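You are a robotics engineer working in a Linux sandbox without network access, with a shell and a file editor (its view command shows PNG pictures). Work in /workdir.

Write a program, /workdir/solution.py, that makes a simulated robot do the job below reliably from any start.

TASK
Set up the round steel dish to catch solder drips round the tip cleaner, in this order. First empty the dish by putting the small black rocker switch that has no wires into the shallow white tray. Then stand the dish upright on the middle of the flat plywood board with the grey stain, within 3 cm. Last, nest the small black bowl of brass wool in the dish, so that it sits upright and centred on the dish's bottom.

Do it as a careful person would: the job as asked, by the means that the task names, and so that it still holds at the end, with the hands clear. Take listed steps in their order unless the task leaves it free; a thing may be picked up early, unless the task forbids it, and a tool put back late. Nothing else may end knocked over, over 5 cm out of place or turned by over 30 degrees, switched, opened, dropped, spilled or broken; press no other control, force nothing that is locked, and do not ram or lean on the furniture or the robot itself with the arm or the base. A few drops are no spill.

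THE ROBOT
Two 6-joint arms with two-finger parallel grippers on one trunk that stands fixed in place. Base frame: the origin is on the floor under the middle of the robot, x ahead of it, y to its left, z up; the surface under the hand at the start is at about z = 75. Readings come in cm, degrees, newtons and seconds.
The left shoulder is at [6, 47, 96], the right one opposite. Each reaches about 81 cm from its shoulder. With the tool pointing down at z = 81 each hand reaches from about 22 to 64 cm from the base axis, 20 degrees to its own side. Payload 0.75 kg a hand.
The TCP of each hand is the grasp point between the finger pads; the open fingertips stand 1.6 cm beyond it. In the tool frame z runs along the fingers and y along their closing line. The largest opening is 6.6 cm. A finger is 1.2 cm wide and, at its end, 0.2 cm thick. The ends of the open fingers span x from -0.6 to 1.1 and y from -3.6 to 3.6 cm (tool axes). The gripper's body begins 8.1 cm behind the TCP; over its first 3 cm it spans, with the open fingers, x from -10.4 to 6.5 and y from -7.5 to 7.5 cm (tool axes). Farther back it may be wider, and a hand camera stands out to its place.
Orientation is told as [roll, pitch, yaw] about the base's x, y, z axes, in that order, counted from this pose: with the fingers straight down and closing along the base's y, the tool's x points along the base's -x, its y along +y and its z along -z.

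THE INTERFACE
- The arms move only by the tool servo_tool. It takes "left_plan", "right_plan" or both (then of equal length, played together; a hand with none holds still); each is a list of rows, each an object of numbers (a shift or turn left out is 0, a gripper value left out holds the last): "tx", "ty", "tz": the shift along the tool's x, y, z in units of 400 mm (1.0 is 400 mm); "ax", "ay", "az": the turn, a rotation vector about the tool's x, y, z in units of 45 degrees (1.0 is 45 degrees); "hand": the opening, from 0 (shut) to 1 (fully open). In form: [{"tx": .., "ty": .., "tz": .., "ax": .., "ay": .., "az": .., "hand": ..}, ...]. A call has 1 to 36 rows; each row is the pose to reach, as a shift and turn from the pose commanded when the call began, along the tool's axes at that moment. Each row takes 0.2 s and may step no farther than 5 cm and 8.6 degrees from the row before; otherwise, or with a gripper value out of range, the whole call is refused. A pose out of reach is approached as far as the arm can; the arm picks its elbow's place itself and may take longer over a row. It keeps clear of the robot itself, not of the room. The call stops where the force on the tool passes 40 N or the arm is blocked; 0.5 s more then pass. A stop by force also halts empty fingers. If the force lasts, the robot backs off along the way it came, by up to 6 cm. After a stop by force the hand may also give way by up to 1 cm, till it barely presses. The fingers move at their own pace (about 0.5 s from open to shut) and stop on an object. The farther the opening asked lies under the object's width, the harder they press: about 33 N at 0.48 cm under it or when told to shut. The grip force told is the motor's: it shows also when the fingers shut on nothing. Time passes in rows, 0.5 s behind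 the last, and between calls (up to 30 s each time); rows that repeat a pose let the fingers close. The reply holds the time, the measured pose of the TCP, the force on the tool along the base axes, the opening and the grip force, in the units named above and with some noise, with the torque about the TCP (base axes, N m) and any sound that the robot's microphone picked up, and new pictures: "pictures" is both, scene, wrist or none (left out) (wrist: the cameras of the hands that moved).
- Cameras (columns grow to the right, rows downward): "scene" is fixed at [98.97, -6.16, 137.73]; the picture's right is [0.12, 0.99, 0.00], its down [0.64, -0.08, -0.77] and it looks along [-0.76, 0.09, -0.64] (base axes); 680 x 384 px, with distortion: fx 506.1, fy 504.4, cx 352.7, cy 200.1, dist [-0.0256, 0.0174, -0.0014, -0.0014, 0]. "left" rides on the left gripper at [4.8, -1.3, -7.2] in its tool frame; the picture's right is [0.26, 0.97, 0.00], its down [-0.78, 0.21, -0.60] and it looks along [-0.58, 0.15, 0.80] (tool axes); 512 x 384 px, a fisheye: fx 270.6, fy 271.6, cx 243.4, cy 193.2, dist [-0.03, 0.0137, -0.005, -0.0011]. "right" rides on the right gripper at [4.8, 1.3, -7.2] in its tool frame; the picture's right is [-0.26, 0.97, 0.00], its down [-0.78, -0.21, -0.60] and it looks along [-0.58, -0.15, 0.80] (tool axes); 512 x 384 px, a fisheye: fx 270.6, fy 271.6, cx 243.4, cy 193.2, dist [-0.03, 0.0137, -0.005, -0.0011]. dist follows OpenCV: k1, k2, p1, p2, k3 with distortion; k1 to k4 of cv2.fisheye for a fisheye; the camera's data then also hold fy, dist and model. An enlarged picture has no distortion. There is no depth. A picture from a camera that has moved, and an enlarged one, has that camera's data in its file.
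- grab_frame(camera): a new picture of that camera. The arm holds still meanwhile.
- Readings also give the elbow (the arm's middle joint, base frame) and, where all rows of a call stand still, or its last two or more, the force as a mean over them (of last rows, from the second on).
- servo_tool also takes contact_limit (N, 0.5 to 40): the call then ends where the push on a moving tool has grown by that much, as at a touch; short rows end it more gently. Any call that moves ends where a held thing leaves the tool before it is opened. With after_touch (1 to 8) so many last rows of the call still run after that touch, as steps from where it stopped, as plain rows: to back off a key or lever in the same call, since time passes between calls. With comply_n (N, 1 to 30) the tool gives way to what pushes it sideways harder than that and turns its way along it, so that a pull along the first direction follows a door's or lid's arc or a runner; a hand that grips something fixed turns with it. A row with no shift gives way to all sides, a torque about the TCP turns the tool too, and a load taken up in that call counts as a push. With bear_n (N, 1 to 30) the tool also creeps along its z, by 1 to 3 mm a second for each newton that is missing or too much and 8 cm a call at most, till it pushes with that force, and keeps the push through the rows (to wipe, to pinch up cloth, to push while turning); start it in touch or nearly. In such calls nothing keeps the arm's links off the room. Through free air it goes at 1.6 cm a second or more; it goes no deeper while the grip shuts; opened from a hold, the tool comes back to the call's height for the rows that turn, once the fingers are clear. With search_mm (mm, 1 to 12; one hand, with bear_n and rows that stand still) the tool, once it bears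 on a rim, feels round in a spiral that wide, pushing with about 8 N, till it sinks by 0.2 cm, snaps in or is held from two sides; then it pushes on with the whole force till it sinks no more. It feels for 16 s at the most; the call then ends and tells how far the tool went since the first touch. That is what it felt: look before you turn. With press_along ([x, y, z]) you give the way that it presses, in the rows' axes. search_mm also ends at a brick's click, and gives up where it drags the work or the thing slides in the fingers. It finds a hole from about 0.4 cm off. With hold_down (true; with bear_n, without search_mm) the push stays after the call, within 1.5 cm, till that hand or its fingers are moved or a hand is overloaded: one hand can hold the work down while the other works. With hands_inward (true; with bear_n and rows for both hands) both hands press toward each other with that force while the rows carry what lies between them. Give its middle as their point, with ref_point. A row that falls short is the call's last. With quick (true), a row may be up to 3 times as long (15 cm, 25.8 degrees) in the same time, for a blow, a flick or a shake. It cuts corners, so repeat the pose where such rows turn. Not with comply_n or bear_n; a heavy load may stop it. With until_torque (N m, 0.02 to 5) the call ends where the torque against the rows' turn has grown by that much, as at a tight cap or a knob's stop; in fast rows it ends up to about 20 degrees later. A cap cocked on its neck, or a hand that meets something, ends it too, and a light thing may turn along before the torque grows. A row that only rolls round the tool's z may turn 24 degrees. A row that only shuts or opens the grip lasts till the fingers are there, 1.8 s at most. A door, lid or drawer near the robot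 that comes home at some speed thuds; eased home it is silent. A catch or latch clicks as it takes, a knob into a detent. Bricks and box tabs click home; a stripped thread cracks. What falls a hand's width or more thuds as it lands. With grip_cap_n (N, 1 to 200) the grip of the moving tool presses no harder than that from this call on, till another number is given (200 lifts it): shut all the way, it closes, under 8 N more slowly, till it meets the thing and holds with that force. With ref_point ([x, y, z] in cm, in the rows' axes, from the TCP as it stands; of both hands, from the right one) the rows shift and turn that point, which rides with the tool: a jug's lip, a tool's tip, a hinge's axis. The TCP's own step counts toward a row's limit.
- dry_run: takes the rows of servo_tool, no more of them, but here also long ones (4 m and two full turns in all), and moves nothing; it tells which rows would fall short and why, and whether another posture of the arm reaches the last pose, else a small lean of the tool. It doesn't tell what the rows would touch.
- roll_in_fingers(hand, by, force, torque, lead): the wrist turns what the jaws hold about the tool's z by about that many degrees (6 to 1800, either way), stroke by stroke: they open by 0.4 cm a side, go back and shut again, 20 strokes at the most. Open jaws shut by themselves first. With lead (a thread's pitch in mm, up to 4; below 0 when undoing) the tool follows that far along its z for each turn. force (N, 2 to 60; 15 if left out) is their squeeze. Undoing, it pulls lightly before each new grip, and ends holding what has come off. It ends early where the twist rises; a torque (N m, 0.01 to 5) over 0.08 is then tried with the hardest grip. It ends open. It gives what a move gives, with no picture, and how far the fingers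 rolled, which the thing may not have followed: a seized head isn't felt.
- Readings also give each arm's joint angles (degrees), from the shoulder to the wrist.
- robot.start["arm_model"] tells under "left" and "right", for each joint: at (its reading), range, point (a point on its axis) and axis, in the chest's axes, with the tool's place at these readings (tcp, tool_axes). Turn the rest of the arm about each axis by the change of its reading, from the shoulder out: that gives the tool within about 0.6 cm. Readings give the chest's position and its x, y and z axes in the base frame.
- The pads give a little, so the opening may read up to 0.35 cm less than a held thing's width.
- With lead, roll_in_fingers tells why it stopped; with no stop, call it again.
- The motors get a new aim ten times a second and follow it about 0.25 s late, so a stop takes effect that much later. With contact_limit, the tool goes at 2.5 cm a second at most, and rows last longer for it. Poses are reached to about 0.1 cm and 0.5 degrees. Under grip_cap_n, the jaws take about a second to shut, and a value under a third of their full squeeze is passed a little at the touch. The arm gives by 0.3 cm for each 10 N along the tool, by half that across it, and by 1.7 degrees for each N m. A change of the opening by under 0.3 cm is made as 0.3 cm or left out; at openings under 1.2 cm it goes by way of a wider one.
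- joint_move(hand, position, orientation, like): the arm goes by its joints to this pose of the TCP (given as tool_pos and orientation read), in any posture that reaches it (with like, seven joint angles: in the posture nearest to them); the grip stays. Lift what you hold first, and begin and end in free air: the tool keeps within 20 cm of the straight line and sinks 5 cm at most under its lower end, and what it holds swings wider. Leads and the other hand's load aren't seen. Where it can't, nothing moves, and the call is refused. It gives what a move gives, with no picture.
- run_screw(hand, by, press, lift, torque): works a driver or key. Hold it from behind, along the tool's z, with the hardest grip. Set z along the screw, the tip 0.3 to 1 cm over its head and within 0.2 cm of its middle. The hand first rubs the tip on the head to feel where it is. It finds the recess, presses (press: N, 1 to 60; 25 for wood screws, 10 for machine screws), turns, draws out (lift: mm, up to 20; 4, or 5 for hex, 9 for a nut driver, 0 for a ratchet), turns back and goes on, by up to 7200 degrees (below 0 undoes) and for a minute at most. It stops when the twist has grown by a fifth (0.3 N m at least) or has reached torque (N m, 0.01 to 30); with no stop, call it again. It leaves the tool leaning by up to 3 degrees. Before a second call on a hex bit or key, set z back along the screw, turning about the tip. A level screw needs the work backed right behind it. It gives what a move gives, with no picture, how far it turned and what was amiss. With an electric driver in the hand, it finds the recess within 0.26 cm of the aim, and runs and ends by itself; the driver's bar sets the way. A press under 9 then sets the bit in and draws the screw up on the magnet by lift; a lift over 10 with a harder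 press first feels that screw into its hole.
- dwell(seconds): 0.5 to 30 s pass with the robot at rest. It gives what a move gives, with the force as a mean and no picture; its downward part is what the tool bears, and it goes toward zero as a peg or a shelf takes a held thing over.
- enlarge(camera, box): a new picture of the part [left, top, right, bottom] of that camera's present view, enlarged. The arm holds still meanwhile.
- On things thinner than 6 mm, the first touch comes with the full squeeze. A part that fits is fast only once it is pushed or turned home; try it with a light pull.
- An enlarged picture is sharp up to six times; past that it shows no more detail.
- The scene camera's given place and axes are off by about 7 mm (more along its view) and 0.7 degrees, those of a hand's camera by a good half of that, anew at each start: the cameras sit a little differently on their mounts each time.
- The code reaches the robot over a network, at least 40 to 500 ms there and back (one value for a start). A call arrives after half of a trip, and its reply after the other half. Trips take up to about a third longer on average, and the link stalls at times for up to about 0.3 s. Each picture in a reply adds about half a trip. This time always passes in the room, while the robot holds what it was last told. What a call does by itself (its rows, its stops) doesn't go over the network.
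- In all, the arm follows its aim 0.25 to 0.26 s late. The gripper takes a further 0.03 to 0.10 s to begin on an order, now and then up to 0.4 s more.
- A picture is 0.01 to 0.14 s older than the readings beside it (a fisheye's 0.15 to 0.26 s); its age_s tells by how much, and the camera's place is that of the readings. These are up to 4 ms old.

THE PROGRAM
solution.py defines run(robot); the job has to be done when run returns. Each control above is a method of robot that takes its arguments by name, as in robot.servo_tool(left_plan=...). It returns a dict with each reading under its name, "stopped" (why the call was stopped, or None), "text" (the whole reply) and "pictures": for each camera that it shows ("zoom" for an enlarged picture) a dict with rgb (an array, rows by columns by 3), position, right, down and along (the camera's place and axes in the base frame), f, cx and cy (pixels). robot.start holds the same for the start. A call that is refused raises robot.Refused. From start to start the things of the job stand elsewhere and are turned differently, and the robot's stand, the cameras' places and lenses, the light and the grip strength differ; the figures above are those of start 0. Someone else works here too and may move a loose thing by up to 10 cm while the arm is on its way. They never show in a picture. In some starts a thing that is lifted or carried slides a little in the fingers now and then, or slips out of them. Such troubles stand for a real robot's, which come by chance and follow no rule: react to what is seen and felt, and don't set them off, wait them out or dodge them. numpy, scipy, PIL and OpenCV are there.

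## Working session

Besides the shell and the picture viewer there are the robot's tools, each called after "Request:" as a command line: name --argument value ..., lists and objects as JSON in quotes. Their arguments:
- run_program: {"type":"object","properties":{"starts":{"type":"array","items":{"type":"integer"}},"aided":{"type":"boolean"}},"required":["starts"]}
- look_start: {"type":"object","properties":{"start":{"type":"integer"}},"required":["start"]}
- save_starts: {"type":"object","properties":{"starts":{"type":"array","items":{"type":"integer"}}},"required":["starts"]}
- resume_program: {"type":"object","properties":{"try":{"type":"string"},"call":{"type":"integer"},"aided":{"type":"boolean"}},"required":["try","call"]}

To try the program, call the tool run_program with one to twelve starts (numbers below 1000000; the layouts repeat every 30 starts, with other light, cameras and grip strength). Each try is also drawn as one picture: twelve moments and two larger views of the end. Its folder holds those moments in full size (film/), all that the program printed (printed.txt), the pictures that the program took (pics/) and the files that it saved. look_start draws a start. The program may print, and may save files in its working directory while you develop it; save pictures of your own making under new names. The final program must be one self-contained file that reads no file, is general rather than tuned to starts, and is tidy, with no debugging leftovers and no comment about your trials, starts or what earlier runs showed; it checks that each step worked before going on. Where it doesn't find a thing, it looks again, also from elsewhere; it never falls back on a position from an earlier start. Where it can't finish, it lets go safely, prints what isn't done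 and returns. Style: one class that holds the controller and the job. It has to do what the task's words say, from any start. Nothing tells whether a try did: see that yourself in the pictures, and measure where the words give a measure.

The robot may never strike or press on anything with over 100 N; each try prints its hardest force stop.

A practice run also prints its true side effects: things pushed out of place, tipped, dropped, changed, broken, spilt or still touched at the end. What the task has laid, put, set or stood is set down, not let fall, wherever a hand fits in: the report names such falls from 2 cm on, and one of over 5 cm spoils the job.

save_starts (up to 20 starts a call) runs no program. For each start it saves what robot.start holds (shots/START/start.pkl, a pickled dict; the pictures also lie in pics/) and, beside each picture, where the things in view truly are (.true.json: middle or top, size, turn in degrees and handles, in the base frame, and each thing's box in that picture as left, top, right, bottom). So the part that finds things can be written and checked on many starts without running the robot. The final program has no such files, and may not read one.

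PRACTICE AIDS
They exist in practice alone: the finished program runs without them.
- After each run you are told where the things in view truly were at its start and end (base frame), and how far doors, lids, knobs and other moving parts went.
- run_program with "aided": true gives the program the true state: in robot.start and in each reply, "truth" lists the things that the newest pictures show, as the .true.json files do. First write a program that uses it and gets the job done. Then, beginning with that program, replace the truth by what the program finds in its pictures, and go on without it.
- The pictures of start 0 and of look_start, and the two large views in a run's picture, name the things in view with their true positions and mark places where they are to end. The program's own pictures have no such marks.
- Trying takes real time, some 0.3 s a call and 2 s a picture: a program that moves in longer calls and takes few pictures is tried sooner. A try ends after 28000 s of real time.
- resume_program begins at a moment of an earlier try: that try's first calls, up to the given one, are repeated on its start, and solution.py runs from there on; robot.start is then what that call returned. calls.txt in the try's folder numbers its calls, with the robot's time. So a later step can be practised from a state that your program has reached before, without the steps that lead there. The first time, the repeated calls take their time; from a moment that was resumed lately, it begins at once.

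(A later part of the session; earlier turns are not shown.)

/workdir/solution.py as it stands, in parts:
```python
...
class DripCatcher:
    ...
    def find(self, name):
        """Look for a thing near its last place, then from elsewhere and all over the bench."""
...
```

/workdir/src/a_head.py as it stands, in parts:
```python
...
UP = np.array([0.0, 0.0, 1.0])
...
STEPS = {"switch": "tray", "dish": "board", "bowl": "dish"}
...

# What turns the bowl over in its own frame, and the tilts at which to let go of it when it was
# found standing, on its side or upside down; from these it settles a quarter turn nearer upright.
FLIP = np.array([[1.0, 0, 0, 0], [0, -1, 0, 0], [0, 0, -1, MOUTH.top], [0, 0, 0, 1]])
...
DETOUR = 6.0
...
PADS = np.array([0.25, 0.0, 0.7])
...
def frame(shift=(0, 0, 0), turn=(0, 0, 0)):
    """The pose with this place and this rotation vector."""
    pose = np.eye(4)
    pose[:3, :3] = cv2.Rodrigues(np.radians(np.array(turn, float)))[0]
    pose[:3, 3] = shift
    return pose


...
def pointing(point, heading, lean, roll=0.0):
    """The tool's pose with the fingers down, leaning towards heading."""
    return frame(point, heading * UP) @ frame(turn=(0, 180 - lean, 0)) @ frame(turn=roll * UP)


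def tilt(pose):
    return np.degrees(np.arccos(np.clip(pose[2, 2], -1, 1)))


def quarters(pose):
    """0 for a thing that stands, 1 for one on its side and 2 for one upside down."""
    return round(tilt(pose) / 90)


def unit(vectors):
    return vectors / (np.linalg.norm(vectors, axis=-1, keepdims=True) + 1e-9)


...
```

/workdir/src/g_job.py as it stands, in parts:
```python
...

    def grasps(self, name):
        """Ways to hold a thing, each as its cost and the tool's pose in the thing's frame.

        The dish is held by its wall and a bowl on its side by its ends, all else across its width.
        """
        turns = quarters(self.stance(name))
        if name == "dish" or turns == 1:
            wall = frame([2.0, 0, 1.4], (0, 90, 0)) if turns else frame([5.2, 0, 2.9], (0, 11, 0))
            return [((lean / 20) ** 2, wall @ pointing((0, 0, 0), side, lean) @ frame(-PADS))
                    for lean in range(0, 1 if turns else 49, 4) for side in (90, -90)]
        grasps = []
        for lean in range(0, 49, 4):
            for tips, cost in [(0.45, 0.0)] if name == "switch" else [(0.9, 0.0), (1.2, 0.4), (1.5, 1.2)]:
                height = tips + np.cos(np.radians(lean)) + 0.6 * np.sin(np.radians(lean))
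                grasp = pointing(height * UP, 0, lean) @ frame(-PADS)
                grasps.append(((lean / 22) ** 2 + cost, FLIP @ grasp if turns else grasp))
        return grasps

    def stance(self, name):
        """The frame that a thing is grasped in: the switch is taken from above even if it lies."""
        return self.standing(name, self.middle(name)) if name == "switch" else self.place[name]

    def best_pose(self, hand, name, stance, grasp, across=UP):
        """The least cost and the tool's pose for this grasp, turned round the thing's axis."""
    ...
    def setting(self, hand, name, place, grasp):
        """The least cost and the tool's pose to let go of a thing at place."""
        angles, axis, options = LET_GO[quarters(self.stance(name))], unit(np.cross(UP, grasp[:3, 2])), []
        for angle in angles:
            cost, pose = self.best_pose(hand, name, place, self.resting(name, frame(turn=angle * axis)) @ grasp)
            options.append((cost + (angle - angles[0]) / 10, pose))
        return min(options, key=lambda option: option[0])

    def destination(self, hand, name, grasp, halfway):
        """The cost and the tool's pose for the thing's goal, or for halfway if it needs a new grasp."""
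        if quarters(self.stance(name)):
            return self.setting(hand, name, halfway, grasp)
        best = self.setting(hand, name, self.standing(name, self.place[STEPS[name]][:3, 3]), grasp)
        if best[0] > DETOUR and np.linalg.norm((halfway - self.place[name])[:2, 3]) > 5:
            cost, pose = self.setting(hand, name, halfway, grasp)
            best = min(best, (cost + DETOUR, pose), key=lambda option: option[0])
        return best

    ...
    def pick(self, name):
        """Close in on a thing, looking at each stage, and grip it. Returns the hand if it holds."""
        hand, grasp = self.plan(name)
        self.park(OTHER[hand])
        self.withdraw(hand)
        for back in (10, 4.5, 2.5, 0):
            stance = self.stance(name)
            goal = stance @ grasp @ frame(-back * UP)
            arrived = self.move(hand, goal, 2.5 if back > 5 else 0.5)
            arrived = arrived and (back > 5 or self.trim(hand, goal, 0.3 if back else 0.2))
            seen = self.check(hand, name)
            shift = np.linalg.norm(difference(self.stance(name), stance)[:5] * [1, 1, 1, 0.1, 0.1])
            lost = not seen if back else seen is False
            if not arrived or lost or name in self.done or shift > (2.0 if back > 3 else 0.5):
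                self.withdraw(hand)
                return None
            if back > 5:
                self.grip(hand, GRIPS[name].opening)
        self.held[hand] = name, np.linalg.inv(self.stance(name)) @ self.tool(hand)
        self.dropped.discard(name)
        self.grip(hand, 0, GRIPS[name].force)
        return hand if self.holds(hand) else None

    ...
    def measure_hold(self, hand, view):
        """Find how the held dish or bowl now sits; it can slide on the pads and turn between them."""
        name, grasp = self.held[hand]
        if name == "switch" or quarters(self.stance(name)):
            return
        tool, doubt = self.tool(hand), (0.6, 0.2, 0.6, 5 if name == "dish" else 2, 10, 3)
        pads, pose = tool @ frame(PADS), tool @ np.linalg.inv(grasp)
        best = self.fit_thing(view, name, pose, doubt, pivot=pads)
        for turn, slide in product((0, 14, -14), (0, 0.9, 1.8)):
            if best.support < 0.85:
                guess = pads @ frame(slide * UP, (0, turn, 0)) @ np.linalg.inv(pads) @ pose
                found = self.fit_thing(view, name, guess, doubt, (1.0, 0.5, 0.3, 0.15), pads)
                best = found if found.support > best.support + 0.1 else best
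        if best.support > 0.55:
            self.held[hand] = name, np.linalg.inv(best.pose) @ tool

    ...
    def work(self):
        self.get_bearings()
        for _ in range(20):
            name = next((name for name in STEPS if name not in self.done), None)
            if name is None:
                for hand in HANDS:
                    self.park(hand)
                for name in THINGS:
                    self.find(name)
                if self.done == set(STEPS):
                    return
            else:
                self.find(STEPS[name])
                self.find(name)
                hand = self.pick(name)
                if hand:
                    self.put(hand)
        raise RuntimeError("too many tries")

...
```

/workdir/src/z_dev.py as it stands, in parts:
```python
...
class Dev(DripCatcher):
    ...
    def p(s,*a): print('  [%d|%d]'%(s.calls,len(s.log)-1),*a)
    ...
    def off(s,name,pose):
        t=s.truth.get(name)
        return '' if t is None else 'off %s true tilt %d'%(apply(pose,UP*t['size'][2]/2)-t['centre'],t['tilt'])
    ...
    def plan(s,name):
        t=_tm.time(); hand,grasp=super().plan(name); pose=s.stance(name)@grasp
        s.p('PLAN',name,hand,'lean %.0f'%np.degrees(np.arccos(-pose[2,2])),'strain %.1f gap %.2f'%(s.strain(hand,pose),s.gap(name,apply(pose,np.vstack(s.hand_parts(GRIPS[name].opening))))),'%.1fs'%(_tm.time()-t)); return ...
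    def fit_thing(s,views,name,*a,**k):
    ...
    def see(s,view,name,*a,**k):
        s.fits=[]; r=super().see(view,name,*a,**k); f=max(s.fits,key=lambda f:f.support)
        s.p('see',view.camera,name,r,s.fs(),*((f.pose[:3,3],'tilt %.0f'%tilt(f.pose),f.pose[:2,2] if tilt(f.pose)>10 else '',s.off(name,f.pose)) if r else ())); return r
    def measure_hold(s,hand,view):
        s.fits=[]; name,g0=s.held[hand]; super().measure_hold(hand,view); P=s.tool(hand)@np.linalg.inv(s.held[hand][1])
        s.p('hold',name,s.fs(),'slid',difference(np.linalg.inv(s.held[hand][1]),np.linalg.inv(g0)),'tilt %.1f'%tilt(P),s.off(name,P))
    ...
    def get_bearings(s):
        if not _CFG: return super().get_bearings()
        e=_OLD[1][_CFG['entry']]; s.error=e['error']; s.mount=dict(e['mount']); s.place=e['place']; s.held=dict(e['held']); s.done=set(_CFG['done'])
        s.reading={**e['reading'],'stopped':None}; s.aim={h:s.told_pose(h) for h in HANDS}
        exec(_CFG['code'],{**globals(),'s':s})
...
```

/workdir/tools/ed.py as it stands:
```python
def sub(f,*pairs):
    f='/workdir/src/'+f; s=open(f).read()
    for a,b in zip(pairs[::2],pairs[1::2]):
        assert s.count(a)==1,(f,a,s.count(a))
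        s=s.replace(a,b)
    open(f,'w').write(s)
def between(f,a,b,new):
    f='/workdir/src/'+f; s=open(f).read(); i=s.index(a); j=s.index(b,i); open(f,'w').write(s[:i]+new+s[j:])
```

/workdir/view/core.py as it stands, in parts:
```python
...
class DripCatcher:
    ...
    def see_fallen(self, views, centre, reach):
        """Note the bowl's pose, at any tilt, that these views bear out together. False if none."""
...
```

```bash
cd /workdir && cat src/e_find.py src/f_bench.py
```

```text
    # ------------------------------------------------------- finding things

    @staticmethod
    def footprint(thing):
        """Points round a thing's outline, and the outward direction at each."""
        size = thing.size
        if len(size) == 1:
            angle = np.radians(np.arange(0, 360, 5))
            outward = np.c_[np.cos(angle), np.sin(angle), 0 * angle]
            return size[0] * outward, outward
        along = np.tile(np.linspace(-0.8, 0.8, 14), 4)[:, None]
        outward = np.repeat([[1.0, 0, 0], [0, 1, 0], [-1, 0, 0], [0, -1, 0]], 14, axis=0)
        return (outward + along * np.cross(UP, outward)) * [*size, 0], outward

    def body(self, name):
        """Points round a thing's top and underside."""
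        thing, (points, outward) = THINGS[name], self.footprint(THINGS[name])
        return np.vstack([points + thing.top * UP, points - thing.taper * thing.top * outward])

    def shape(self, view, name, pose):
        """What to look for: from close by, and against the steel, the bowl shows by its mouth."""
        if name != "bowl":
            return THINGS[name]
        eye = apply(np.linalg.inv(pose), view.pose[:3, 3])
        close = np.linalg.norm(eye) < 23
        if tilt(pose) > 12:
            return MOUTH if close and unit(eye)[2] > 0.5 else WIRE
        return MOUTH if close or "dish" in self.bearers(name, pose[:3, 3]) else THINGS[name]

    def outline(self, view, thing, pose):
        """The edge points of a thing that bound it in this view, and their tangents."""
        eye = apply(np.linalg.inv(pose), view.pose[:3, 3])
        if thing is WIRE:
            points, tangents, shown = self.wire(eye)
            return points[shown], tangents[shown]
        points, outward = self.footprint(thing)
        far = points + thing.top * UP
        near = points - thing.taper * (thing.top - thing.near) * outward + thing.near * UP
        if len(thing.size) == 2:
            facing = ((eye - points) * outward).sum(axis=1, keepdims=True) > 0
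            return np.where(facing, near, far), np.cross(UP, outward)
        rings = np.vstack([far, near])
        pixels = self.project(view, apply(pose, rings)).astype(np.float32)
        hull = cv2.convexHull(pixels, clockwise=True, returnPoints=False)[:, 0]
        hull = np.r_[hull, hull[0]]
        run = np.r_[0, np.cumsum(np.linalg.norm(np.diff(rings[hull], axis=0), axis=1))]
        stops = np.linspace(0, run[-1], 72, endpoint=False)
        points = np.column_stack([np.interp(stops, run, axis) for axis in rings[hull].T])
        return points, np.roll(points, -1, axis=0) - np.roll(points, 1, axis=0)

    def detect(self, view, name, centre, reach):
        """The standing pose within reach of centre whose outline the picture bears out best."""
        thing, cell = self.shape(view, name, frame(centre)), 0.2
        rim, count = int(np.linalg.norm(thing.size) / cell) + 2, 2 * int(reach / cell) + 1
        steps = cell * np.arange(-(count // 2) - rim, count // 2 + rim + 1)
        x, y = np.meshgrid(centre[0] + steps, centre[1] + steps, indexing="ij")
        layers = []
        for height in (thing.top, thing.near):
            pixels = self.project(view, np.dstack([x, y, 0 * x + centre[2] + height]))
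            plan = cv2.GaussianBlur(sample(view.looks[thing.look], pixels), (0, 0), 1.0)
            slope = np.array(np.gradient(-plan)) * (cv2.dilate(plan, np.ones((5, 5))) > thing.level)
            free = cv2.erode(sample(view.free, pixels), np.ones((3, 3)))
            layers.append((slope * free / np.maximum(np.hypot(*slope), 0.25 * CONTRAST), free))
        maps = []
        for angle in np.radians(np.arange(0, 360, 5)):
            c, s = np.float32(np.cos(angle)), np.float32(np.sin(angle))
            far, near = (np.array([c * slope[0] + s * slope[1], free]) for slope, free in layers)
            maps.append(np.where((view.pose[0, 3] - x) * c + (view.pose[1, 3] - y) * s > 0, near, far))

        points, outward = self.footprint(thing)
        best = (-1.0, frame(centre))
        for yaw in range(0, 180, 5) if len(thing.size) == 2 else [0]:
            cells = np.rint(apply(frame(turn=yaw * UP), points) / cell).astype(int) + rim
            ways = np.rint((np.degrees(np.arctan2(outward[:, 1], outward[:, 0])) + yaw) / 5).astype(int)
            total = sum(maps[way % 72][:, i:i + count, j:j + count] for (i, j, _), way in zip(cells, ways))
            score = total[0] / (np.maximum(total[1], 0.4 * len(points)) + 0.1 * len(points)) * 1.1
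            i, j = np.unravel_index(score.argmax(), score.shape)
            if score[i, j] > best[0]:
                best = (score[i, j], frame([x[i + rim, 0], y[0, j + rim], centre[2]], yaw * UP))
        return best

    def wire(self, eyes):
        """The bowl's edges and their tangents, and which show from these places in its frame."""
        thing, (ring, outward) = THINGS["bowl"], self.footprint(THINGS["bowl"])
        ring, outward, top = ring[::2], outward[::2], thing.top * UP
        facing = ((eyes - ring) * outward).sum(axis=-1) > 0
        grazing = facing != np.roll(facing, 1, axis=-1)
        between = (ring + np.roll(ring, 1, axis=0)) / 2
        points = [ring, ring + top] + [between + share * top for share in (0.2, 0.4, 0.6, 0.8)]
        tangents = [np.cross(UP, outward)] * 2 + [UP + 0 * ring] * 4
        shown = [facing | (eyes[..., 2] < 0), facing | (eyes[..., 2] > thing.top)] + [grazing] * 4
        return np.vstack(points), np.vstack(tangents), np.concatenate(shown, axis=-1)

    def detect_fallen(self, view, centre, reach):
        """Poses of the bowl within reach of centre, at any tilt, with the likeliest first."""
        steps = np.arange(-reach, reach + 0.1, 0.35)
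        spots = centre + np.stack(np.meshgrid(steps, steps, 0), axis=-1).reshape(-1, 3)
        spots = spots[np.abs(spots[:, 0] - BENCH[0]) < BENCH_DEPTH / 2]
        spots[:, 2] = self.floor("bowl", spots)
        dark = cv2.GaussianBlur(view.looks["dark"], (0, 0), 2) > -0.7
        core = self.project(view, spots[:, None] + 2.2 * UP + 0.6 * CORNERS)
        spots = spots[nearest(dark * view.free, core).mean(axis=1) > 0.7]
        down, right = np.gradient(cv2.GaussianBlur(view.looks["detail"], (0, 0), 1.3))
        slope = right + 1j * down
        slope = slope ** 2 / (np.abs(slope) ** 2 + (0.1 * CONTRAST) ** 2) * view.free
        options, inside = [], 0.8 * self.body("bowl")[::6] + 0.3 * UP
        for tip, yaw in FALLEN if len(spots) else []:
            pose = self.resting("bowl", frame(turn=yaw * UP) @ frame(turn=(0, tip, 0)))
            points, tangents, shown = self.wire(apply(np.linalg.inv(pose), view.pose[:3, 3] - spots[:, None]))
            spot, edge = np.nonzero(shown)
            pixels, ahead = (self.project(view, apply(pose, line)[edge] + spots[spot])
                             for line in (points, points + 0.01 * tangents))
            along = (ahead - pixels) @ [1, 1j]
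            score = np.bincount(spot, -(nearest(slope, pixels) * along.conj() ** 2).real / np.abs(along))
            score /= np.bincount(spot, np.abs(along))
            score *= nearest(dark, self.project(view, apply(pose, inside) + spots[:, None])).mean(axis=1) ** 2
            options.append((score.max(), frame(spots[score.argmax()]) @ pose))
        return [pose for _, pose in sorted(options, key=lambda option: -option[0])]

    def right_way_round(self, view, pose):
        """Whether the bowl's wool or smooth bottom shows as this pose has it; None if neither does."""
        eye = unit(apply(np.linalg.inv(pose), view.pose[:3, 3]) - MOUTH.top / 2 * UP)
        points = filled(0.6 * self.footprint(MOUTH)[0][::9]) + (eye[2] > 0) * (MOUTH.top - 0.3) * UP
        pixels = self.project(view, apply(pose, points))[None]
        free = sample(view.free, pixels) > 0.99
        if abs(eye[2]) < 0.3 or free.mean() < 0.3:
            return None
        rough, grey = (sample(view.looks[look], pixels)[free] for look in ("detail", "grey"))
        if eye[2] > 0:
            return bool(np.median(np.abs(rough)) > 0.05 and np.median(grey) < 0.08)
        return bool(np.percentile(np.abs(rough), 80) < 0.075)

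    def trace(self, view, look, pose, points, tangents, width):
        """The picture's edges within width (cm) of these outline points."""
        places = apply(pose, points)
        pixels = self.project(view, places)
        along = self.project(view, apply(pose, points + 0.01 * tangents)) - pixels
        across = along[:, ::-1] * [-1, 1] / np.linalg.norm(along, axis=1, keepdims=True)
        scale = view.focal[0] / np.linalg.norm(places.mean(axis=0) - view.pose[:3, 3])
        width = max(width * scale, 1.5)
        steps = np.arange(-width - 2, width + 2.01, 0.25)
        lines = pixels[:, None] + steps[:, None] * across[:, None]
        profile = sample(view.looks[look], lines)
        free = sample(view.free, lines) > 0.99
        fall = (profile[:, :-10] - profile[:, 10:]) * (free[:, :-10] & free[:, 10:])
        steps, fall = steps[5:-5], np.abs(fall) if look == "detail" else fall
        peak = (np.minimum(fall, 4 * CONTRAST) + 0.1 * fall) * np.exp(-0.5 * (steps / width) ** 2)
        close = np.abs(steps - steps[peak.argmax(axis=1), None]) <= 2
        strength = (fall * close).max(axis=1)
        weight = np.maximum(fall * close - 0.6 * strength[:, None], 0) + 1e-9
        edges = pixels + across * (weight @ steps / weight.sum(axis=1))[:, None]
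        seen = free[:, len(steps) // 2 - 3:len(steps) // 2 + 14].all(axis=1)
        found = seen & (strength > 0.35 * CONTRAST)
        return SimpleNamespace(view=view, points=points[found], edges=edges[found], across=across[found],
                               seen=seen.mean(), share=1 / len(points), noise=0.3 + 0.015 * scale)

    def misfit(self, trace, pose, camera=None):
        pixels = self.project(trace.view, apply(pose, trace.points), camera)
        return ((pixels - trace.edges) * trace.across).sum(axis=1) / trace.noise

    def fit(self, view, look, outline, guess, doubt, widths, pivot=None):
        """Fit an outline to the view's edges; doubt tells how far guess may be off about pivot."""
        pivot = frame(guess[:3, 3]) if pivot is None else pivot
        change, offset = np.zeros(6), np.linalg.inv(pivot) @ guess

        def moved(change):
            return pivot @ frame(change[:3], change[3:]) @ offset

        def residuals(change):
            edge = self.misfit(trace, moved(change))
            return np.r_[np.sign(edge) * np.sqrt(np.log1p(edge ** 2)), 2 * change / doubt]

        for width in widths:
            trace = self.trace(view, look, moved(change), *outline(moved(change)), width)
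            change = least_squares(residuals, change, method="lm", x_scale=doubt, ftol=1e-4).x
        pose = moved(change)
        agreed = (np.abs(self.misfit(trace, pose)) < 2).sum() * trace.share
        return SimpleNamespace(pose=pose, trace=trace, seen=trace.seen, support=agreed / max(trace.seen, 0.4))

    def fit_thing(self, view, name, guess, doubt, widths=(0.6, 0.3, 0.15), pivot=None):
        thing = self.shape(view, name, guess)
        found = self.fit(view, thing.look, lambda pose: self.outline(view, thing, pose),
                         guess, np.array(doubt, float), widths, pivot)
        if name == "bowl" and self.right_way_round(view, found.pose) is False:
            found.support = 0.0
        return found

    def fit_mount(self, view):
        """Find how a hand's camera sits on its mount from the outline of the open fingers."""
        points, tangents = [], []
        for side in (1, -1):
            for start, end, count in FINGER_EDGES:
                line = np.linspace(start, end, count) + [0, (self.opening(view.camera) - OPEN) / 2, 0]
                points.append(line * [1, side, 1])
                tangents.append(np.gradient(line, axis=0) * [side, 1, side])
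        to_camera = np.linalg.inv(view.pose) @ self.tool(view.camera)
        points, tangents = apply(to_camera, np.vstack(points)), np.vstack(tangents) @ to_camera[:3, :3].T
        bare = SimpleNamespace(**{**vars(view), "pose": np.eye(4), "free": np.ones_like(view.free)})

        along = self.project(bare, points + 0.01 * tangents) - self.project(bare, points)
        across = 3 * along[:, ::-1] * [-1, 1] / np.linalg.norm(along, axis=1, keepdims=True)
        shifts = np.stack(np.meshgrid(*[np.linspace(-1, 1, 21)] * 3), axis=-1).reshape(-1, 1, 3)
        pixels, light = self.project(bare, points + shifts), np.log(0.07 - view.looks["dark"])
        score = (sample(light, pixels + across) - sample(light, pixels - across)).mean(axis=1)
        found = self.fit(bare, "dark", lambda _: (points, tangents), frame(shifts[score.argmax(), 0]),
                         np.full(6, 0.4), widths=(0.3, 0.15, 0.1))
        if found.support > 0.6:
            self.mount[view.camera] = self.mount[view.camera] @ np.linalg.inv(found.pose)
            view.pose = self.camera_pose(view, self.error[view.camera])
        return found

    def calibrate(self, sightings):
        """Adjust the joints' zeros and the scene camera's pose till all sightings agree."""
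        cameras = list(self.error)
        things = list({id(place): place for place, _ in sightings}.values())
        views = {id(trace.view): trace.view for _, trace in sightings}
        doubt = np.r_[JOINT_DOUBT, JOINT_DOUBT, SCENE_DOUBT, np.tile([5.0, 5.0, 20.0], len(things))]

        def unpack(values):
            changes = values[18:].reshape(-1, 3)
            return (dict(zip(cameras, values[:18].reshape(3, 6))),
                    {id(p): nudged(p, np.r_[c[:2], 0, 0, 0, c[2]]) for p, c in zip(things, changes)})

        def residuals(values):
            errors, poses = unpack(values)
            eyes = {key: self.camera_pose(view, errors[view.camera]) for key, view in views.items()}
            edges = [self.misfit(trace, poses[id(place)], eyes[id(trace.view)])
                     for place, trace in sightings]
            return np.r_[np.concatenate(edges) / 3, values / doubt]

        values = np.r_[np.concatenate(list(self.error.values())), np.zeros(3 * len(things))]
        for loss, scale in (("soft_l1", 4.0), ("cauchy", 1.0)):
            result = least_squares(residuals, values, loss=loss, f_scale=scale, x_scale=doubt,
                                   ftol=1e-3, max_nfev=20)
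            values = result.x
        self.error, poses = unpack(values)
        for place in things:
            place[:] = poses[id(place)]
        return result

    # ------------------------------------------------------------ the bench

    def outside(self, name, points):
        """How far these points lie outside a thing's outline, and how far above its top."""
        thing, local = THINGS[name], apply(np.linalg.inv(self.place[name]), points)
        flat = np.abs(local[..., :2]) if len(thing.size) == 2 else np.hypot(local[..., :1], local[..., 1:2])
        return (flat - thing.size).max(axis=-1), local[..., 2] - thing.top

    def larger(self, name):
        return [other for other in list(THINGS)[:list(THINGS).index(name)] if other in self.place]

    def bearers(self, name, point, margin=0.0):
        """The things that would be under or round a thing set down at point."""
        return [other for other in self.larger(name) if self.outside(other, point)[0] < margin]

    def floor(self, name, points):
        """The heights at which a thing set down at these points would stand."""
        floors = [np.where(self.outside(other, points)[0] < 0, self.place[other][2, 3] + THINGS[other].floor, 0)
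                  for other in self.larger(name)]
        return np.max(floors, axis=0, initial=TABLE)

    def standing(self, name, point):
        """The pose of a thing set down upright at point."""
        return frame([point[0], point[1], self.floor(name, point)])

    def resting(self, name, turned):
        """The pose of a thing that is turned so, with its middle over the origin and its lowest point level with it."""
        points = apply(turned, self.body(name))
        return frame(-np.r_[points.mean(axis=0)[:2], points[:, 2].min()]) @ turned

    def middle(self, name):
        return apply(self.place[name], 0.6 * THINGS[name].top * UP)

    def in_way(self, name):
        """The things that stay behind when this one is lifted."""
        return [other for other in self.place
                if other != name and not (name == "dish" and name in self.bearers(other, self.middle(other)))]

    def gap(self, name, points):
        """The least room between these points and the table or the walls of the other things."""
        gaps = [points[:, 2].min() - TABLE + 0.3]
        for other in self.in_way(name):
            thing, (aside, above) = THINGS[other], self.outside(other, points)
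            if thing.floor < thing.top:
                aside = np.abs(aside + 0.1 - thing.taper * np.minimum(above, 0)) - 0.1
            gaps.append(np.maximum(aside, above).min())
        return min(gaps)

    def rise(self, name, points):
        """How far these points have to rise to pass clear over the table and the other things."""
        rise = TABLE + 2.4 - points[:, 2].min()
        for other in self.in_way(name):
            aside, above = self.outside(other, points)
            rise = np.max(1.1 - above[aside < 1.2], initial=rise)
        return rise

    def free_place(self, name, near):
        """The standing pose closest to near on a clear stretch of the table."""
        points = np.stack(np.meshgrid(np.arange(36, 56), np.arange(-20, 21), TABLE), axis=-1).reshape(-1, 3)
        room = np.min([self.outside(other, points)[0] for other in self.in_way(name)], axis=0)
        cost = np.linalg.norm(points - near, axis=1) + 20 * np.maximum(THINGS[name].size[0] + 3 - room, 0)
        return self.standing(name, points[cost.argmin()])

    def search(self, view, name, centre, reach, doubt):
        """The best fit of a thing within reach of centre in one view, or None."""
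        score, pose = self.detect(view, name, self.standing(name, centre)[:3, 3], reach)
        if score < 0.4:
            return None
        sight = view.pose[:3, 3] - apply(pose, THINGS[name].top * UP)
        pose[:3, 3] += sight * (self.standing(name, pose[:3, 3])[2, 3] - pose[2, 3]) / sight[2]
        found = self.fit_thing(view, name, pose, doubt)
        if found.support < 0.9 and name == "switch":
            lying = [pose @ frame(UP, yaw * UP) @ frame(turn=(0, 82, 0)) @ frame(-1.3 * UP)
                     for yaw in range(0, 360, 45)]
            fits = [self.fit_thing(view, name, guess, (1, 1, 0.3, 5, 5, 25)) for guess in lying]
            found = max([found] + fits, key=lambda fit: fit.support - 0.05 * (fit is not found))
        elif found.support < 0.7 and name == "dish":
            tilted = self.fit_thing(view, name, pose, (2, 2, 1, 15, 15, 10), (1.2, 0.6, 0.3, 0.15))
            found = tilted if tilted.support > found.support + 0.15 else found
        return found if found.support > 0.62 and found.seen > 0.42 else None

    def note(self, name, pose, exact=True):
        """Keep a thing's place if it is exact or new; a thing that has moved undoes its steps."""
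        last = self.place.get(name, frame())
        moved = np.linalg.norm((pose - last)[:3, 3]) > 1.2 or abs(tilt(pose) - tilt(last)) > 8
        if moved:
            self.done -= {step for step, target in STEPS.items() if name in (step, target)}
        if moved or exact:
            self.place[name] = pose

    def see(self, view, name, reach=12.0):
        """Note a thing's place from one view: True if found, False if gone, None if hidden."""
        view = self.masked(view, [apply(self.tool(hand) @ np.linalg.inv(grasp), self.body(held))
                                  for hand, (held, grasp) in self.held.items()])
        last = self.place.get(name, frame(BENCH))
        close = np.linalg.norm(view.pose[:3, 3] - last[:3, 3]) < 30
        height = 0.5 if close and name in ("dish", "bowl") else 0.02
        lean = 4 if tilt(last) > 3 else 0.05
        there = self.fit_thing(view, name, last, (0.5, 0.5, height, lean, lean, 4))
        found = there if there.support > 0.62 and there.seen > 0.28 else None
        for radius in (min(reach, 4.0), reach):
            found = found or self.search(view, name, last[:3, 3], radius, (2, 2, height, 0.05, 0.05, 10))
        if not found:
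            return False if there.seen > 0.28 and there.support < 0.4 else None
        self.note(name, found.pose, close)
        return True

    def see_fallen(self, views, centre, reach):
        """Note the bowl's pose, at any tilt, that these views bear out together. False if none."""
        best = (0.2, None)
        for view in views:
            upright = self.search(view, "bowl", centre, reach, (2, 2, 0.3, 0.05, 0.05, 10))
            guesses = self.detect_fallen(view, centre, reach)[:8]
            for guess in guesses + ([upright.pose] if upright else []):
                for pose in (guess, guess @ FLIP):
                    if not any(self.right_way_round(other, pose) for other in views):
                        continue
                    pose = self.fit_thing(view, "bowl", pose, (1, 1, 0.6, 8, 8, 8), (0.4, 0.2, 0.15)).pose
                    fits = [self.fit_thing(other, "bowl", pose, (0.4, 0.4, 0.4, 1, 1, 1)) for other in views]
                    score = sum((fit.support - 0.55) * fit.seen for fit in fits)
                    best = max(best, (score, pose), key=lambda option: option[0])
        if best[1] is not None:
            self.note("bowl", best[1])
        return best[1] is not None

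    def survey(self, centre, reach):
        """Views of centre from the nearer hand, the other one and the scene camera, one by one."""
        for hand in sorted(HANDS, key=lambda hand: -SIDE[hand] * centre[1]):
            yield self.look_at(hand, centre)
        self.park(hand)
        yield self.zoom(centre, reach + 3)

    def find(self, name, thorough=False):
        """Look for a thing near its last place, then from elsewhere and all over the bench."""
        last = self.place.get(name, frame(BENCH))[:3, 3]
        if not thorough and self.see(self.zoom(last, 13 + THINGS[name].size[0]), name):
            return
        for centre, reach in ((last, 12.0), (BENCH, 40.0)):
            views = self.survey(centre, reach)
            if (self.see_fallen(list(views), centre, reach) if name == "bowl"
                    else any(self.see(view, name, reach) for view in views)):
                return
        raise RuntimeError(f"I can't find the {name}")

    def get_bearings(self):
        """Find the things, and calibrate the cameras and the arms on them."""
        sightings = []

        def record(view, reach, doubt):
            for name in ("board", "tray", "dish", "bowl"):
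                known = name in self.place
                centre = self.place[name][:3, 3] if known else BENCH
                found = self.search(view, name, centre, reach if known else 32, doubt)
                if found and not known:
                    yaw = difference(found.pose, np.eye(4))[5]
                    self.place[name] = self.standing(name, found.pose[:3, 3]) @ frame(turn=yaw * UP)
                if found:
                    sightings.append((self.place[name], found.trace))

        for hand in HANDS:
            self.grip(hand, OPEN)
            self.park(hand)
        record(self.zoom(BENCH, 36), 32, (2, 2, 0.3, 1, 1, 10))
        for hand in HANDS:
            for name, short, roll in STATIONS[hand]:
                view = self.look_at(hand, self.place.get(name, frame(BENCH))[:3, 3], short, roll)
                self.fit_mount(view)
                record(view, 6, (2, 2, 2, 4, 4, 10))
        if not sightings:
            raise RuntimeError("I can't see the things on the bench")
        self.calibrate(sightings)
        self.park("right")
        for name in ("board", "tray", "dish", "bowl"):
            if name not in self.place:
                self.find(name)
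        self.place["switch"] = self.standing("switch", self.place["dish"][:3, 3])
```

```bash
cd /workdir && cat tools/ed.py tools/cfg.sh tools/mk.sh tools/dev.py
```

```text
def sub(f,*pairs):
    f='/workdir/src/'+f; s=open(f).read()
    for a,b in zip(pairs[::2],pairs[1::2]):
        assert s.count(a)==1,(f,a,s.count(a))
        s=s.replace(a,b)
    open(f,'w').write(s)
def between(f,a,b,new):
    f='/workdir/src/'+f; s=open(f).read(); i=s.index(a); j=s.index(b,i); open(f,'w').write(s[:i]+new+s[j:])
#!/bin/sh
# cfg.sh run entry done code
python3 - "$@" <<'P'
import sys,json
json.dump(dict(run=sys.argv[1],entry=int(sys.argv[2]),done=sys.argv[3].split(',') if sys.argv[3] else [],code=sys.argv[4]),open('/workdir/resume.json','w'))
P
sh /workdir/tools/mk.sh
#!/bin/sh
cd /workdir; cat src/[a-z]_*.py > solution.py; python3 -m py_compile solution.py
import sys,json,pickle,glob,time
import numpy as np, cv2
np.set_printoptions(linewidth=220,suppress=True,precision=2)
def load(parts=None):
    src=''.join(open(f).read() for f in sorted(glob.glob('/workdir/src/[a-y]_*.py')))
    open('/workdir/view/core.py','w').write(src); sys.path.insert(0,'/workdir/view')
    import core; return core
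NAMES={'steel dish':'dish','sleeve tray':'tray','plywood offcut':'board','brass wool tip cleaner':'bowl','spare rocker switch':'switch'}
def tr(L):
    return {NAMES[t['name']]:t for t in L if 'centre' in t and t['name'] in NAMES}
def shot(i):
    s=pickle.load(open(f'/workdir/shots/{i}/start.pkl','rb')); T={}
    for c in ['scene','left','right']: T.update(tr(json.load(open(f'/workdir/shots/{i}/pics/000_{c}.true.json'))['things']))
    return s,T
class Fake:
    def __init__(s,start): s.start=start
def overlay(c,view,rgb,fits,k=2):
    im=cv2.resize(rgb,None,fx=k,fy=k,interpolation=cv2.INTER_CUBIC)
    m=cv2.resize(view.free,None,fx=k,fy=k)<.5; im[m]=(im[m]*.7+np.array([0,0,70])).astype('u1')
    for name,f in fits:
        P,_=c.outline(view,c.shape(view,name,f.pose),f.pose)
        for u in c.project(view,P@f.pose[:3,:3].T+f.pose[:3,3]):
            if np.abs(u).max()<5000: cv2.circle(im,tuple(int(round(a)) for a in (u+.5)*k-.5),1,(0,255,0),-1)
    return im
def sheet(ims,cols,out='/workdir/view/a.png',W=1800):
    w=max(i.shape[1] for i in ims); h=max(i.shape[0] for i in ims); S=np.zeros((h*((len(ims)+cols-1)//cols),w*cols,3),'u1')
    for k,i in enumerate(ims): S[k//cols*h:k//cols*h+i.shape[0],k%cols*w:k%cols*w+i.shape[1]]=i
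    if S.shape[1]>W: S=cv2.resize(S,(W,S.shape[0]*W//S.shape[1]),interpolation=cv2.INTER_AREA)
    cv2.imwrite(out,S[...,::-1])
def runlog(name):
    start,log=pickle.load(open(f'/workdir/runs/{name}/log.pkl','rb'))
    for e in log: e['pic']['rgb']=cv2.imdecode(e['pic']['rgb'],cv2.IMREAD_COLOR)
    return start,log
def replay(K,start,e,c=None):
    c=c or K.DripCatcher(Fake(start)); c.reading=e['reading']; c.error=e['error']; c.mount=dict(e['mount']); c.place=e['place']
    return c,c.make_view(e['cam'],e['pic'])
def tpos(t): return np.r_[t['centre'][:2],t['foot_top_z'][0]]
```

```bash
cd /workdir/tools && python3 - <<'E'
from ed import *
between('a_head.py','def quarters(pose):','def unit(','''def quarters(grasp):
    """0 for a grasp from a thing's top, 1 for one from its side and 2 for one from its underside."""
    return 1 + round(grasp[2, 2])


''')
between('a_head.py','# What turns the bowl over','FLIP =','''# What turns the bowl over in its own frame, and the tilts at which to let go of it when it is held
# from its top, its side or its underside; from these it settles a quarter turn nearer upright.
''')
between('g_job.py','    def grasps(self, name):','    def stance(','''    def grasps(self, name):
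        """Ways to hold a thing, each as its cost and the tool's pose in the thing's frame.

        The dish is held by its wall, all else across its width, and a fallen bowl also by its ends.
        """
        def pinches(wall, leans, cost=0.0):
            return [(cost + (lean / 20) ** 2, wall @ pointing((0, 0, 0), side, lean) @ frame(-PADS))
                    for lean in leans for side in (90, -90)]

        leans, tipped, grasps = range(0, 49, 4), tilt(self.stance(name)), []
        if name == "dish":
            return pinches(frame([5.2, 0, 2.9], (0, 11, 0)), leans)
        for lean in leans:
            for tips, cost in [(0.45, 0.0)] if name == "switch" else [(0.9, 0.0), (1.2, 0.4), (1.5, 1.2)]:
                height = tips + np.cos(np.radians(lean)) + 0.6 * np.sin(np.radians(lean))
                grasps.append(((lean / 22) ** 2 + cost, pointing(height * UP, 0, lean) @ frame(-PADS)))
        if tipped > 100:
            grasps = [(cost + 4, FLIP @ grasp) for cost, grasp in grasps]
        if tipped > 30:
            grasps += pinches(frame([2.0, 0, 1.4], (0, 90, 0)), [0], 2.0)
        return grasps

''')
sub('g_job.py',
'LET_GO[quarters(self.stance(name))]','LET_GO[quarters(grasp)]',
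'''        if quarters(self.stance(name)):
            return self.setting(hand, name, halfway, grasp)
''','''        if quarters(grasp):
            return self.setting(hand, name, halfway, grasp)
''',
'''        if best[0] > DETOUR and np.linalg.norm((halfway - self.place[name])[:2, 3]) > 5:
''','''        helps = np.linalg.norm((halfway - self.place[name])[:2, 3]) > 5 or tilt(self.stance(name)) > 6
        if best[0] > DETOUR and helps:
''',
'''            lost = not seen if back else seen is False
''','''            lost = not seen if back and not quarters(grasp) else seen is False
''',
'''        if name == "switch" or quarters(self.stance(name)):''','''        if name == "switch" or quarters(grasp):''',
'''        self.get_bearings()
        for _ in range(20):
            name = next((name for name in STEPS if name not in self.done), None)
''','''        self.get_bearings()
        name = None
        for _ in range(20):
            last, name = name, next((name for name in STEPS if name not in self.done), None)
''',
'''                self.find(name)
                hand = self.pick(name)''','''                self.find(name, thorough=name == last)
                hand = self.pick(name)''')
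sub('z_dev.py',"s.fits=[]; r=super().see(view,name,*a,**k); f=max","s.fits=[]; r=super().see(view,name,*a,**k); f=max",
"    def measure_hold(s","""    def see_fallen(s,views,*a):
        t=_tm.time(); r=super().see_fallen(views,*a); P=s.place['bowl']; s.p('FALLEN',r,P[:3,3],'tilt %.0f'%tilt(P),P[:2,2],s.off('bowl',P),'%.1fs'%(_tm.time()-t)); return r
    def measure_hold(s""",
"s.p('PLAN',name,hand,","s.p('PLAN',name,hand,'q',quarters(grasp),")
E
sh cfg.sh 014_start12 39 switch,dish "s.put('right')"; cd ..; grep -n "quarters" solution.py
```

```text
145:def quarters(grasp):
911:        angles, axis, options = LET_GO[quarters(grasp)], unit(np.cross(UP, grasp[:3, 2])), []
919:        if quarters(grasp):
970:            lost = not seen if back and not quarters(grasp) else seen is False
997:        if name == "switch" or quarters(grasp):
1153:        s.p('PLAN',name,hand,'q',quarters(grasp),'lean %.0f'%np.degrees(np.arccos(-pose[2,2])),'strain %.1f gap %.2f'%(s.strain(hand,pose),s.gap(name,apply(pose,np.vstack(s.hand_parts(GRIPS[name].opening))))),'%.1fs'%(_tm.time()-t)); return hand,grasp
```

Request:
resume_program --try "014_start12" --call 122 --aided true

```text
start 12: the program ran to its end; ended at 492 s after 178 calls; force stops 0; side effects: none; picture: runs/022_start12/film.png
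truly, at the start (base frame, cm): spare rocker switch middle [53.0, 5.0, 76.5], turned -90.0 degrees; sleeve tray top [35.6, 13.5, 75.4], turned 130.0 degrees; steel dish middle [53.0, 5.0, 77.0], turned -90.0 degrees; plywood offcut middle [36.9, -13.1, 75.9], turned -13.0 degrees; brass wool tip cleaner middle [55.1, -10.1, 76.4], turned -28.0 degrees; sleeve tray middle [35.6, 13.5, 75.8], turned 130.0 degrees; spare switch rocker middle [53.0, 5.0, 77.6], turned to -8.0 degrees (shut -8.0, open 8.0); sponge middle [66.0, -14.0, 76.6]; wooden stick middle [31.0, 36.0, 75.2], turned -76.0 degrees; wax tin middle [66.0, -3.0, 76.0], turned -90.0 degrees; tape measure middle [66.0, 8.0, 78.3], turned -80.0 degrees
truly, at the end (base frame, cm): spare rocker switch middle [35.2, 13.8, 76.5], turned -104.0 degrees; sleeve tray top [35.6, 13.5, 75.4], turned 130.0 degrees; steel dish middle [32.6, -13.0, 78.8], turned -112.0 degrees; plywood offcut middle [36.9, -13.1, 75.9], turned -13.0 degrees; brass wool tip cleaner middle [41.2, -13.1, 78.2], turned 19.0 degrees; wooden stick middle [31.0, 36.0, 75.2], turned -76.0 degrees; spare switch rocker middle [35.2, 13.8, 77.6], turned to -8.0 degrees (shut -8.0, open 8.0); sleeve tray middle [35.6, 13.5, 75.8], turned 130.0 degrees; pliers handle middle [36.8, 49.0, 75.5], turned to 41.0 degrees (shut 0.0, open 44.0); hinged desk lid middle [45.0, -53.0, 72.9], turned to -0.0 degrees (shut 0.0, open 80.0); flat-nose pliers middle [37.4, 55.1, 75.6], turned -90.0 degrees; wired switch rocker middle [24.2, 62.1, 76.5], turned to -8.0 degrees (shut -8.0, open 8.0); soldering iron rest middle [55.0, 42.9, 77.7], turned -86.0 degrees; wired rocker switch middle [24.8, 62.8, 75.9], turned -36.0 degrees
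truly, parts that move: spare switch rocker turns from -8 (shut) to 8 (open) degrees: -8 at the start, -8 to -8 on the way, -8 at the end; pliers handle turns from 0 (shut) to 44 (open) degrees: 41 at the start, 41 to 41 on the way, 41 at the end; wired switch rocker turns from -8 (shut) to 8 (open) degrees: -8 at the start, -8 to -8 on the way, -8 at the end; hinged desk lid turns from 0 (shut) to 80 (open) degrees: -0 at the start, -0 to -0 on the way, -0 at the end; lid stay tube turns from -5 (shut) to 60 (open) degrees: -0.1 at the start, -0.1 to -0.1 on the way, -0.1 at the end
1.5  -0.25  0.22 -0.02] q [ 67.  20.  91. -11.  73.  18.] F [-5.9, -14.2, -1.6] w 2.6
  [166|81] see right board True 0.95/0.77 [ 37.19 -13.05  74.88] tilt 0  off [ 0.29  0.05 -0.12] true tilt 0
  [166|81] see right dish True 1.00/0.83 [ 32.79 -12.92  76.7 ] tilt 0  off [ 0.18  0.08 -0.05] true tilt 0
  [167|81] grip right 2.6 200 -> 2.6 0.0
  [168|81] move right [27.91 -9.07 84.69] lean 11 err [ 3.11  1.09  2.05 -0.25 -0.11 -0.18] q [ 62.  29.  86. -12.  68.  14.] F [-5.8, -10.1, 2.6] w 2.6
  [168|81] trim False 0 err [ 3.11  1.09  2.05 -0.25 -0.11 -0.18] q [ 62.  29.  86. -12.  68.  14.] F [-5.8, -10.1, 2.6] w 2.6
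  [169|82] see right board True 0.76/0.59 [ 37.25 -13.12  74.88] tilt 0  off [ 0.35 -0.02 -0.12] true tilt 0
  [169|82] see right dish True 1.00/0.69 [ 32.86 -12.99  76.69] tilt 0  off [ 0.26  0.01 -0.06] true tilt 0
  [170|83] see scene board True 0.75/1.00 [ 37.15 -13.04  74.88] tilt 0  off [ 0.25  0.06 -0.12] true tilt 0
  [171|83] move right [ 29.81 -16.85  92.03] lean 3 err [-2.36 -0.72 -3.2   0.59 -0.36  0.43] q [ 54.   8. 115.   0.  55.   3.] F [8.3, 13.4, -1.3] w 2.6
  [172|84] see right dish True 0.97/0.39 [ 32.73 -13.02  76.77] tilt 0  off [ 0.13 -0.02  0.02] true tilt 0
  [172|84] PLAN dish right q 0 lean 11 strain 0.1 gap 1.70 0.4s
  [173|84] move right [27.01 -8.55 90.16] lean 11 err [-0.63 -0.44  1.26 -0.07  0.46 -0.22] q [ 66.  21.  91. -11.  73.  18.] F [-5.6, -15.5, -1.2] w 2.6
  [174|85] see right board True 0.93/0.77 [ 37.18 -13.21  74.89] tilt 0  off [ 0.28 -0.11 -0.11] true tilt 0
  [174|85] see right dish True 0.98/0.83 [ 32.78 -13.03  76.72] tilt 0  off [ 0.18 -0.02 -0.03] true tilt 0
  [175|85] grip right 2.6 200 -> 2.6 0.0
  [176|85] move right [27.91 -9.18 84.72] lean 11 err [3.1  1.17 1.84 0.09 0.01 0.02] q [ 62.  29.  87. -12.  67.  14.] F [-8.5, -13.7, 1.3] w 2.6
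  [176|85] trim False 0 err [3.1  1.17 1.84 0.09 0.01 0.02] q [ 62.  29.  87. -12.  67.  14.] F [-8.5, -13.7, 1.3] w 2.6
  [177|86] see right board True 0.76/0.59 [ 37.25 -13.12  74.88] tilt 0  off [ 0.35 -0.02 -0.12] true tilt 0
  [177|86] see right dish True 1.00/0.68 [ 32.87 -12.99  76.65] tilt 0  off [ 0.27  0.01 -0.1 ] true tilt 0
Stopped: too many tries
  [178|86] move right [ 26. -30. 102.] lean 0 err [-6.26 -2.1  -9.33  1.09 -0.5   0.42] q [ 47. -24. 140.   1.  64.   7.] F [7.5, 10.5, -0.4] w 2.6
switch to tray: done
dish to board: NOT done
bowl to dish: NOT done
TRUE dish-board 4.30 bowl-dish 8.60 switch-tray 0.50 tilts [0, 0, 0] calls 178 pics 87
```

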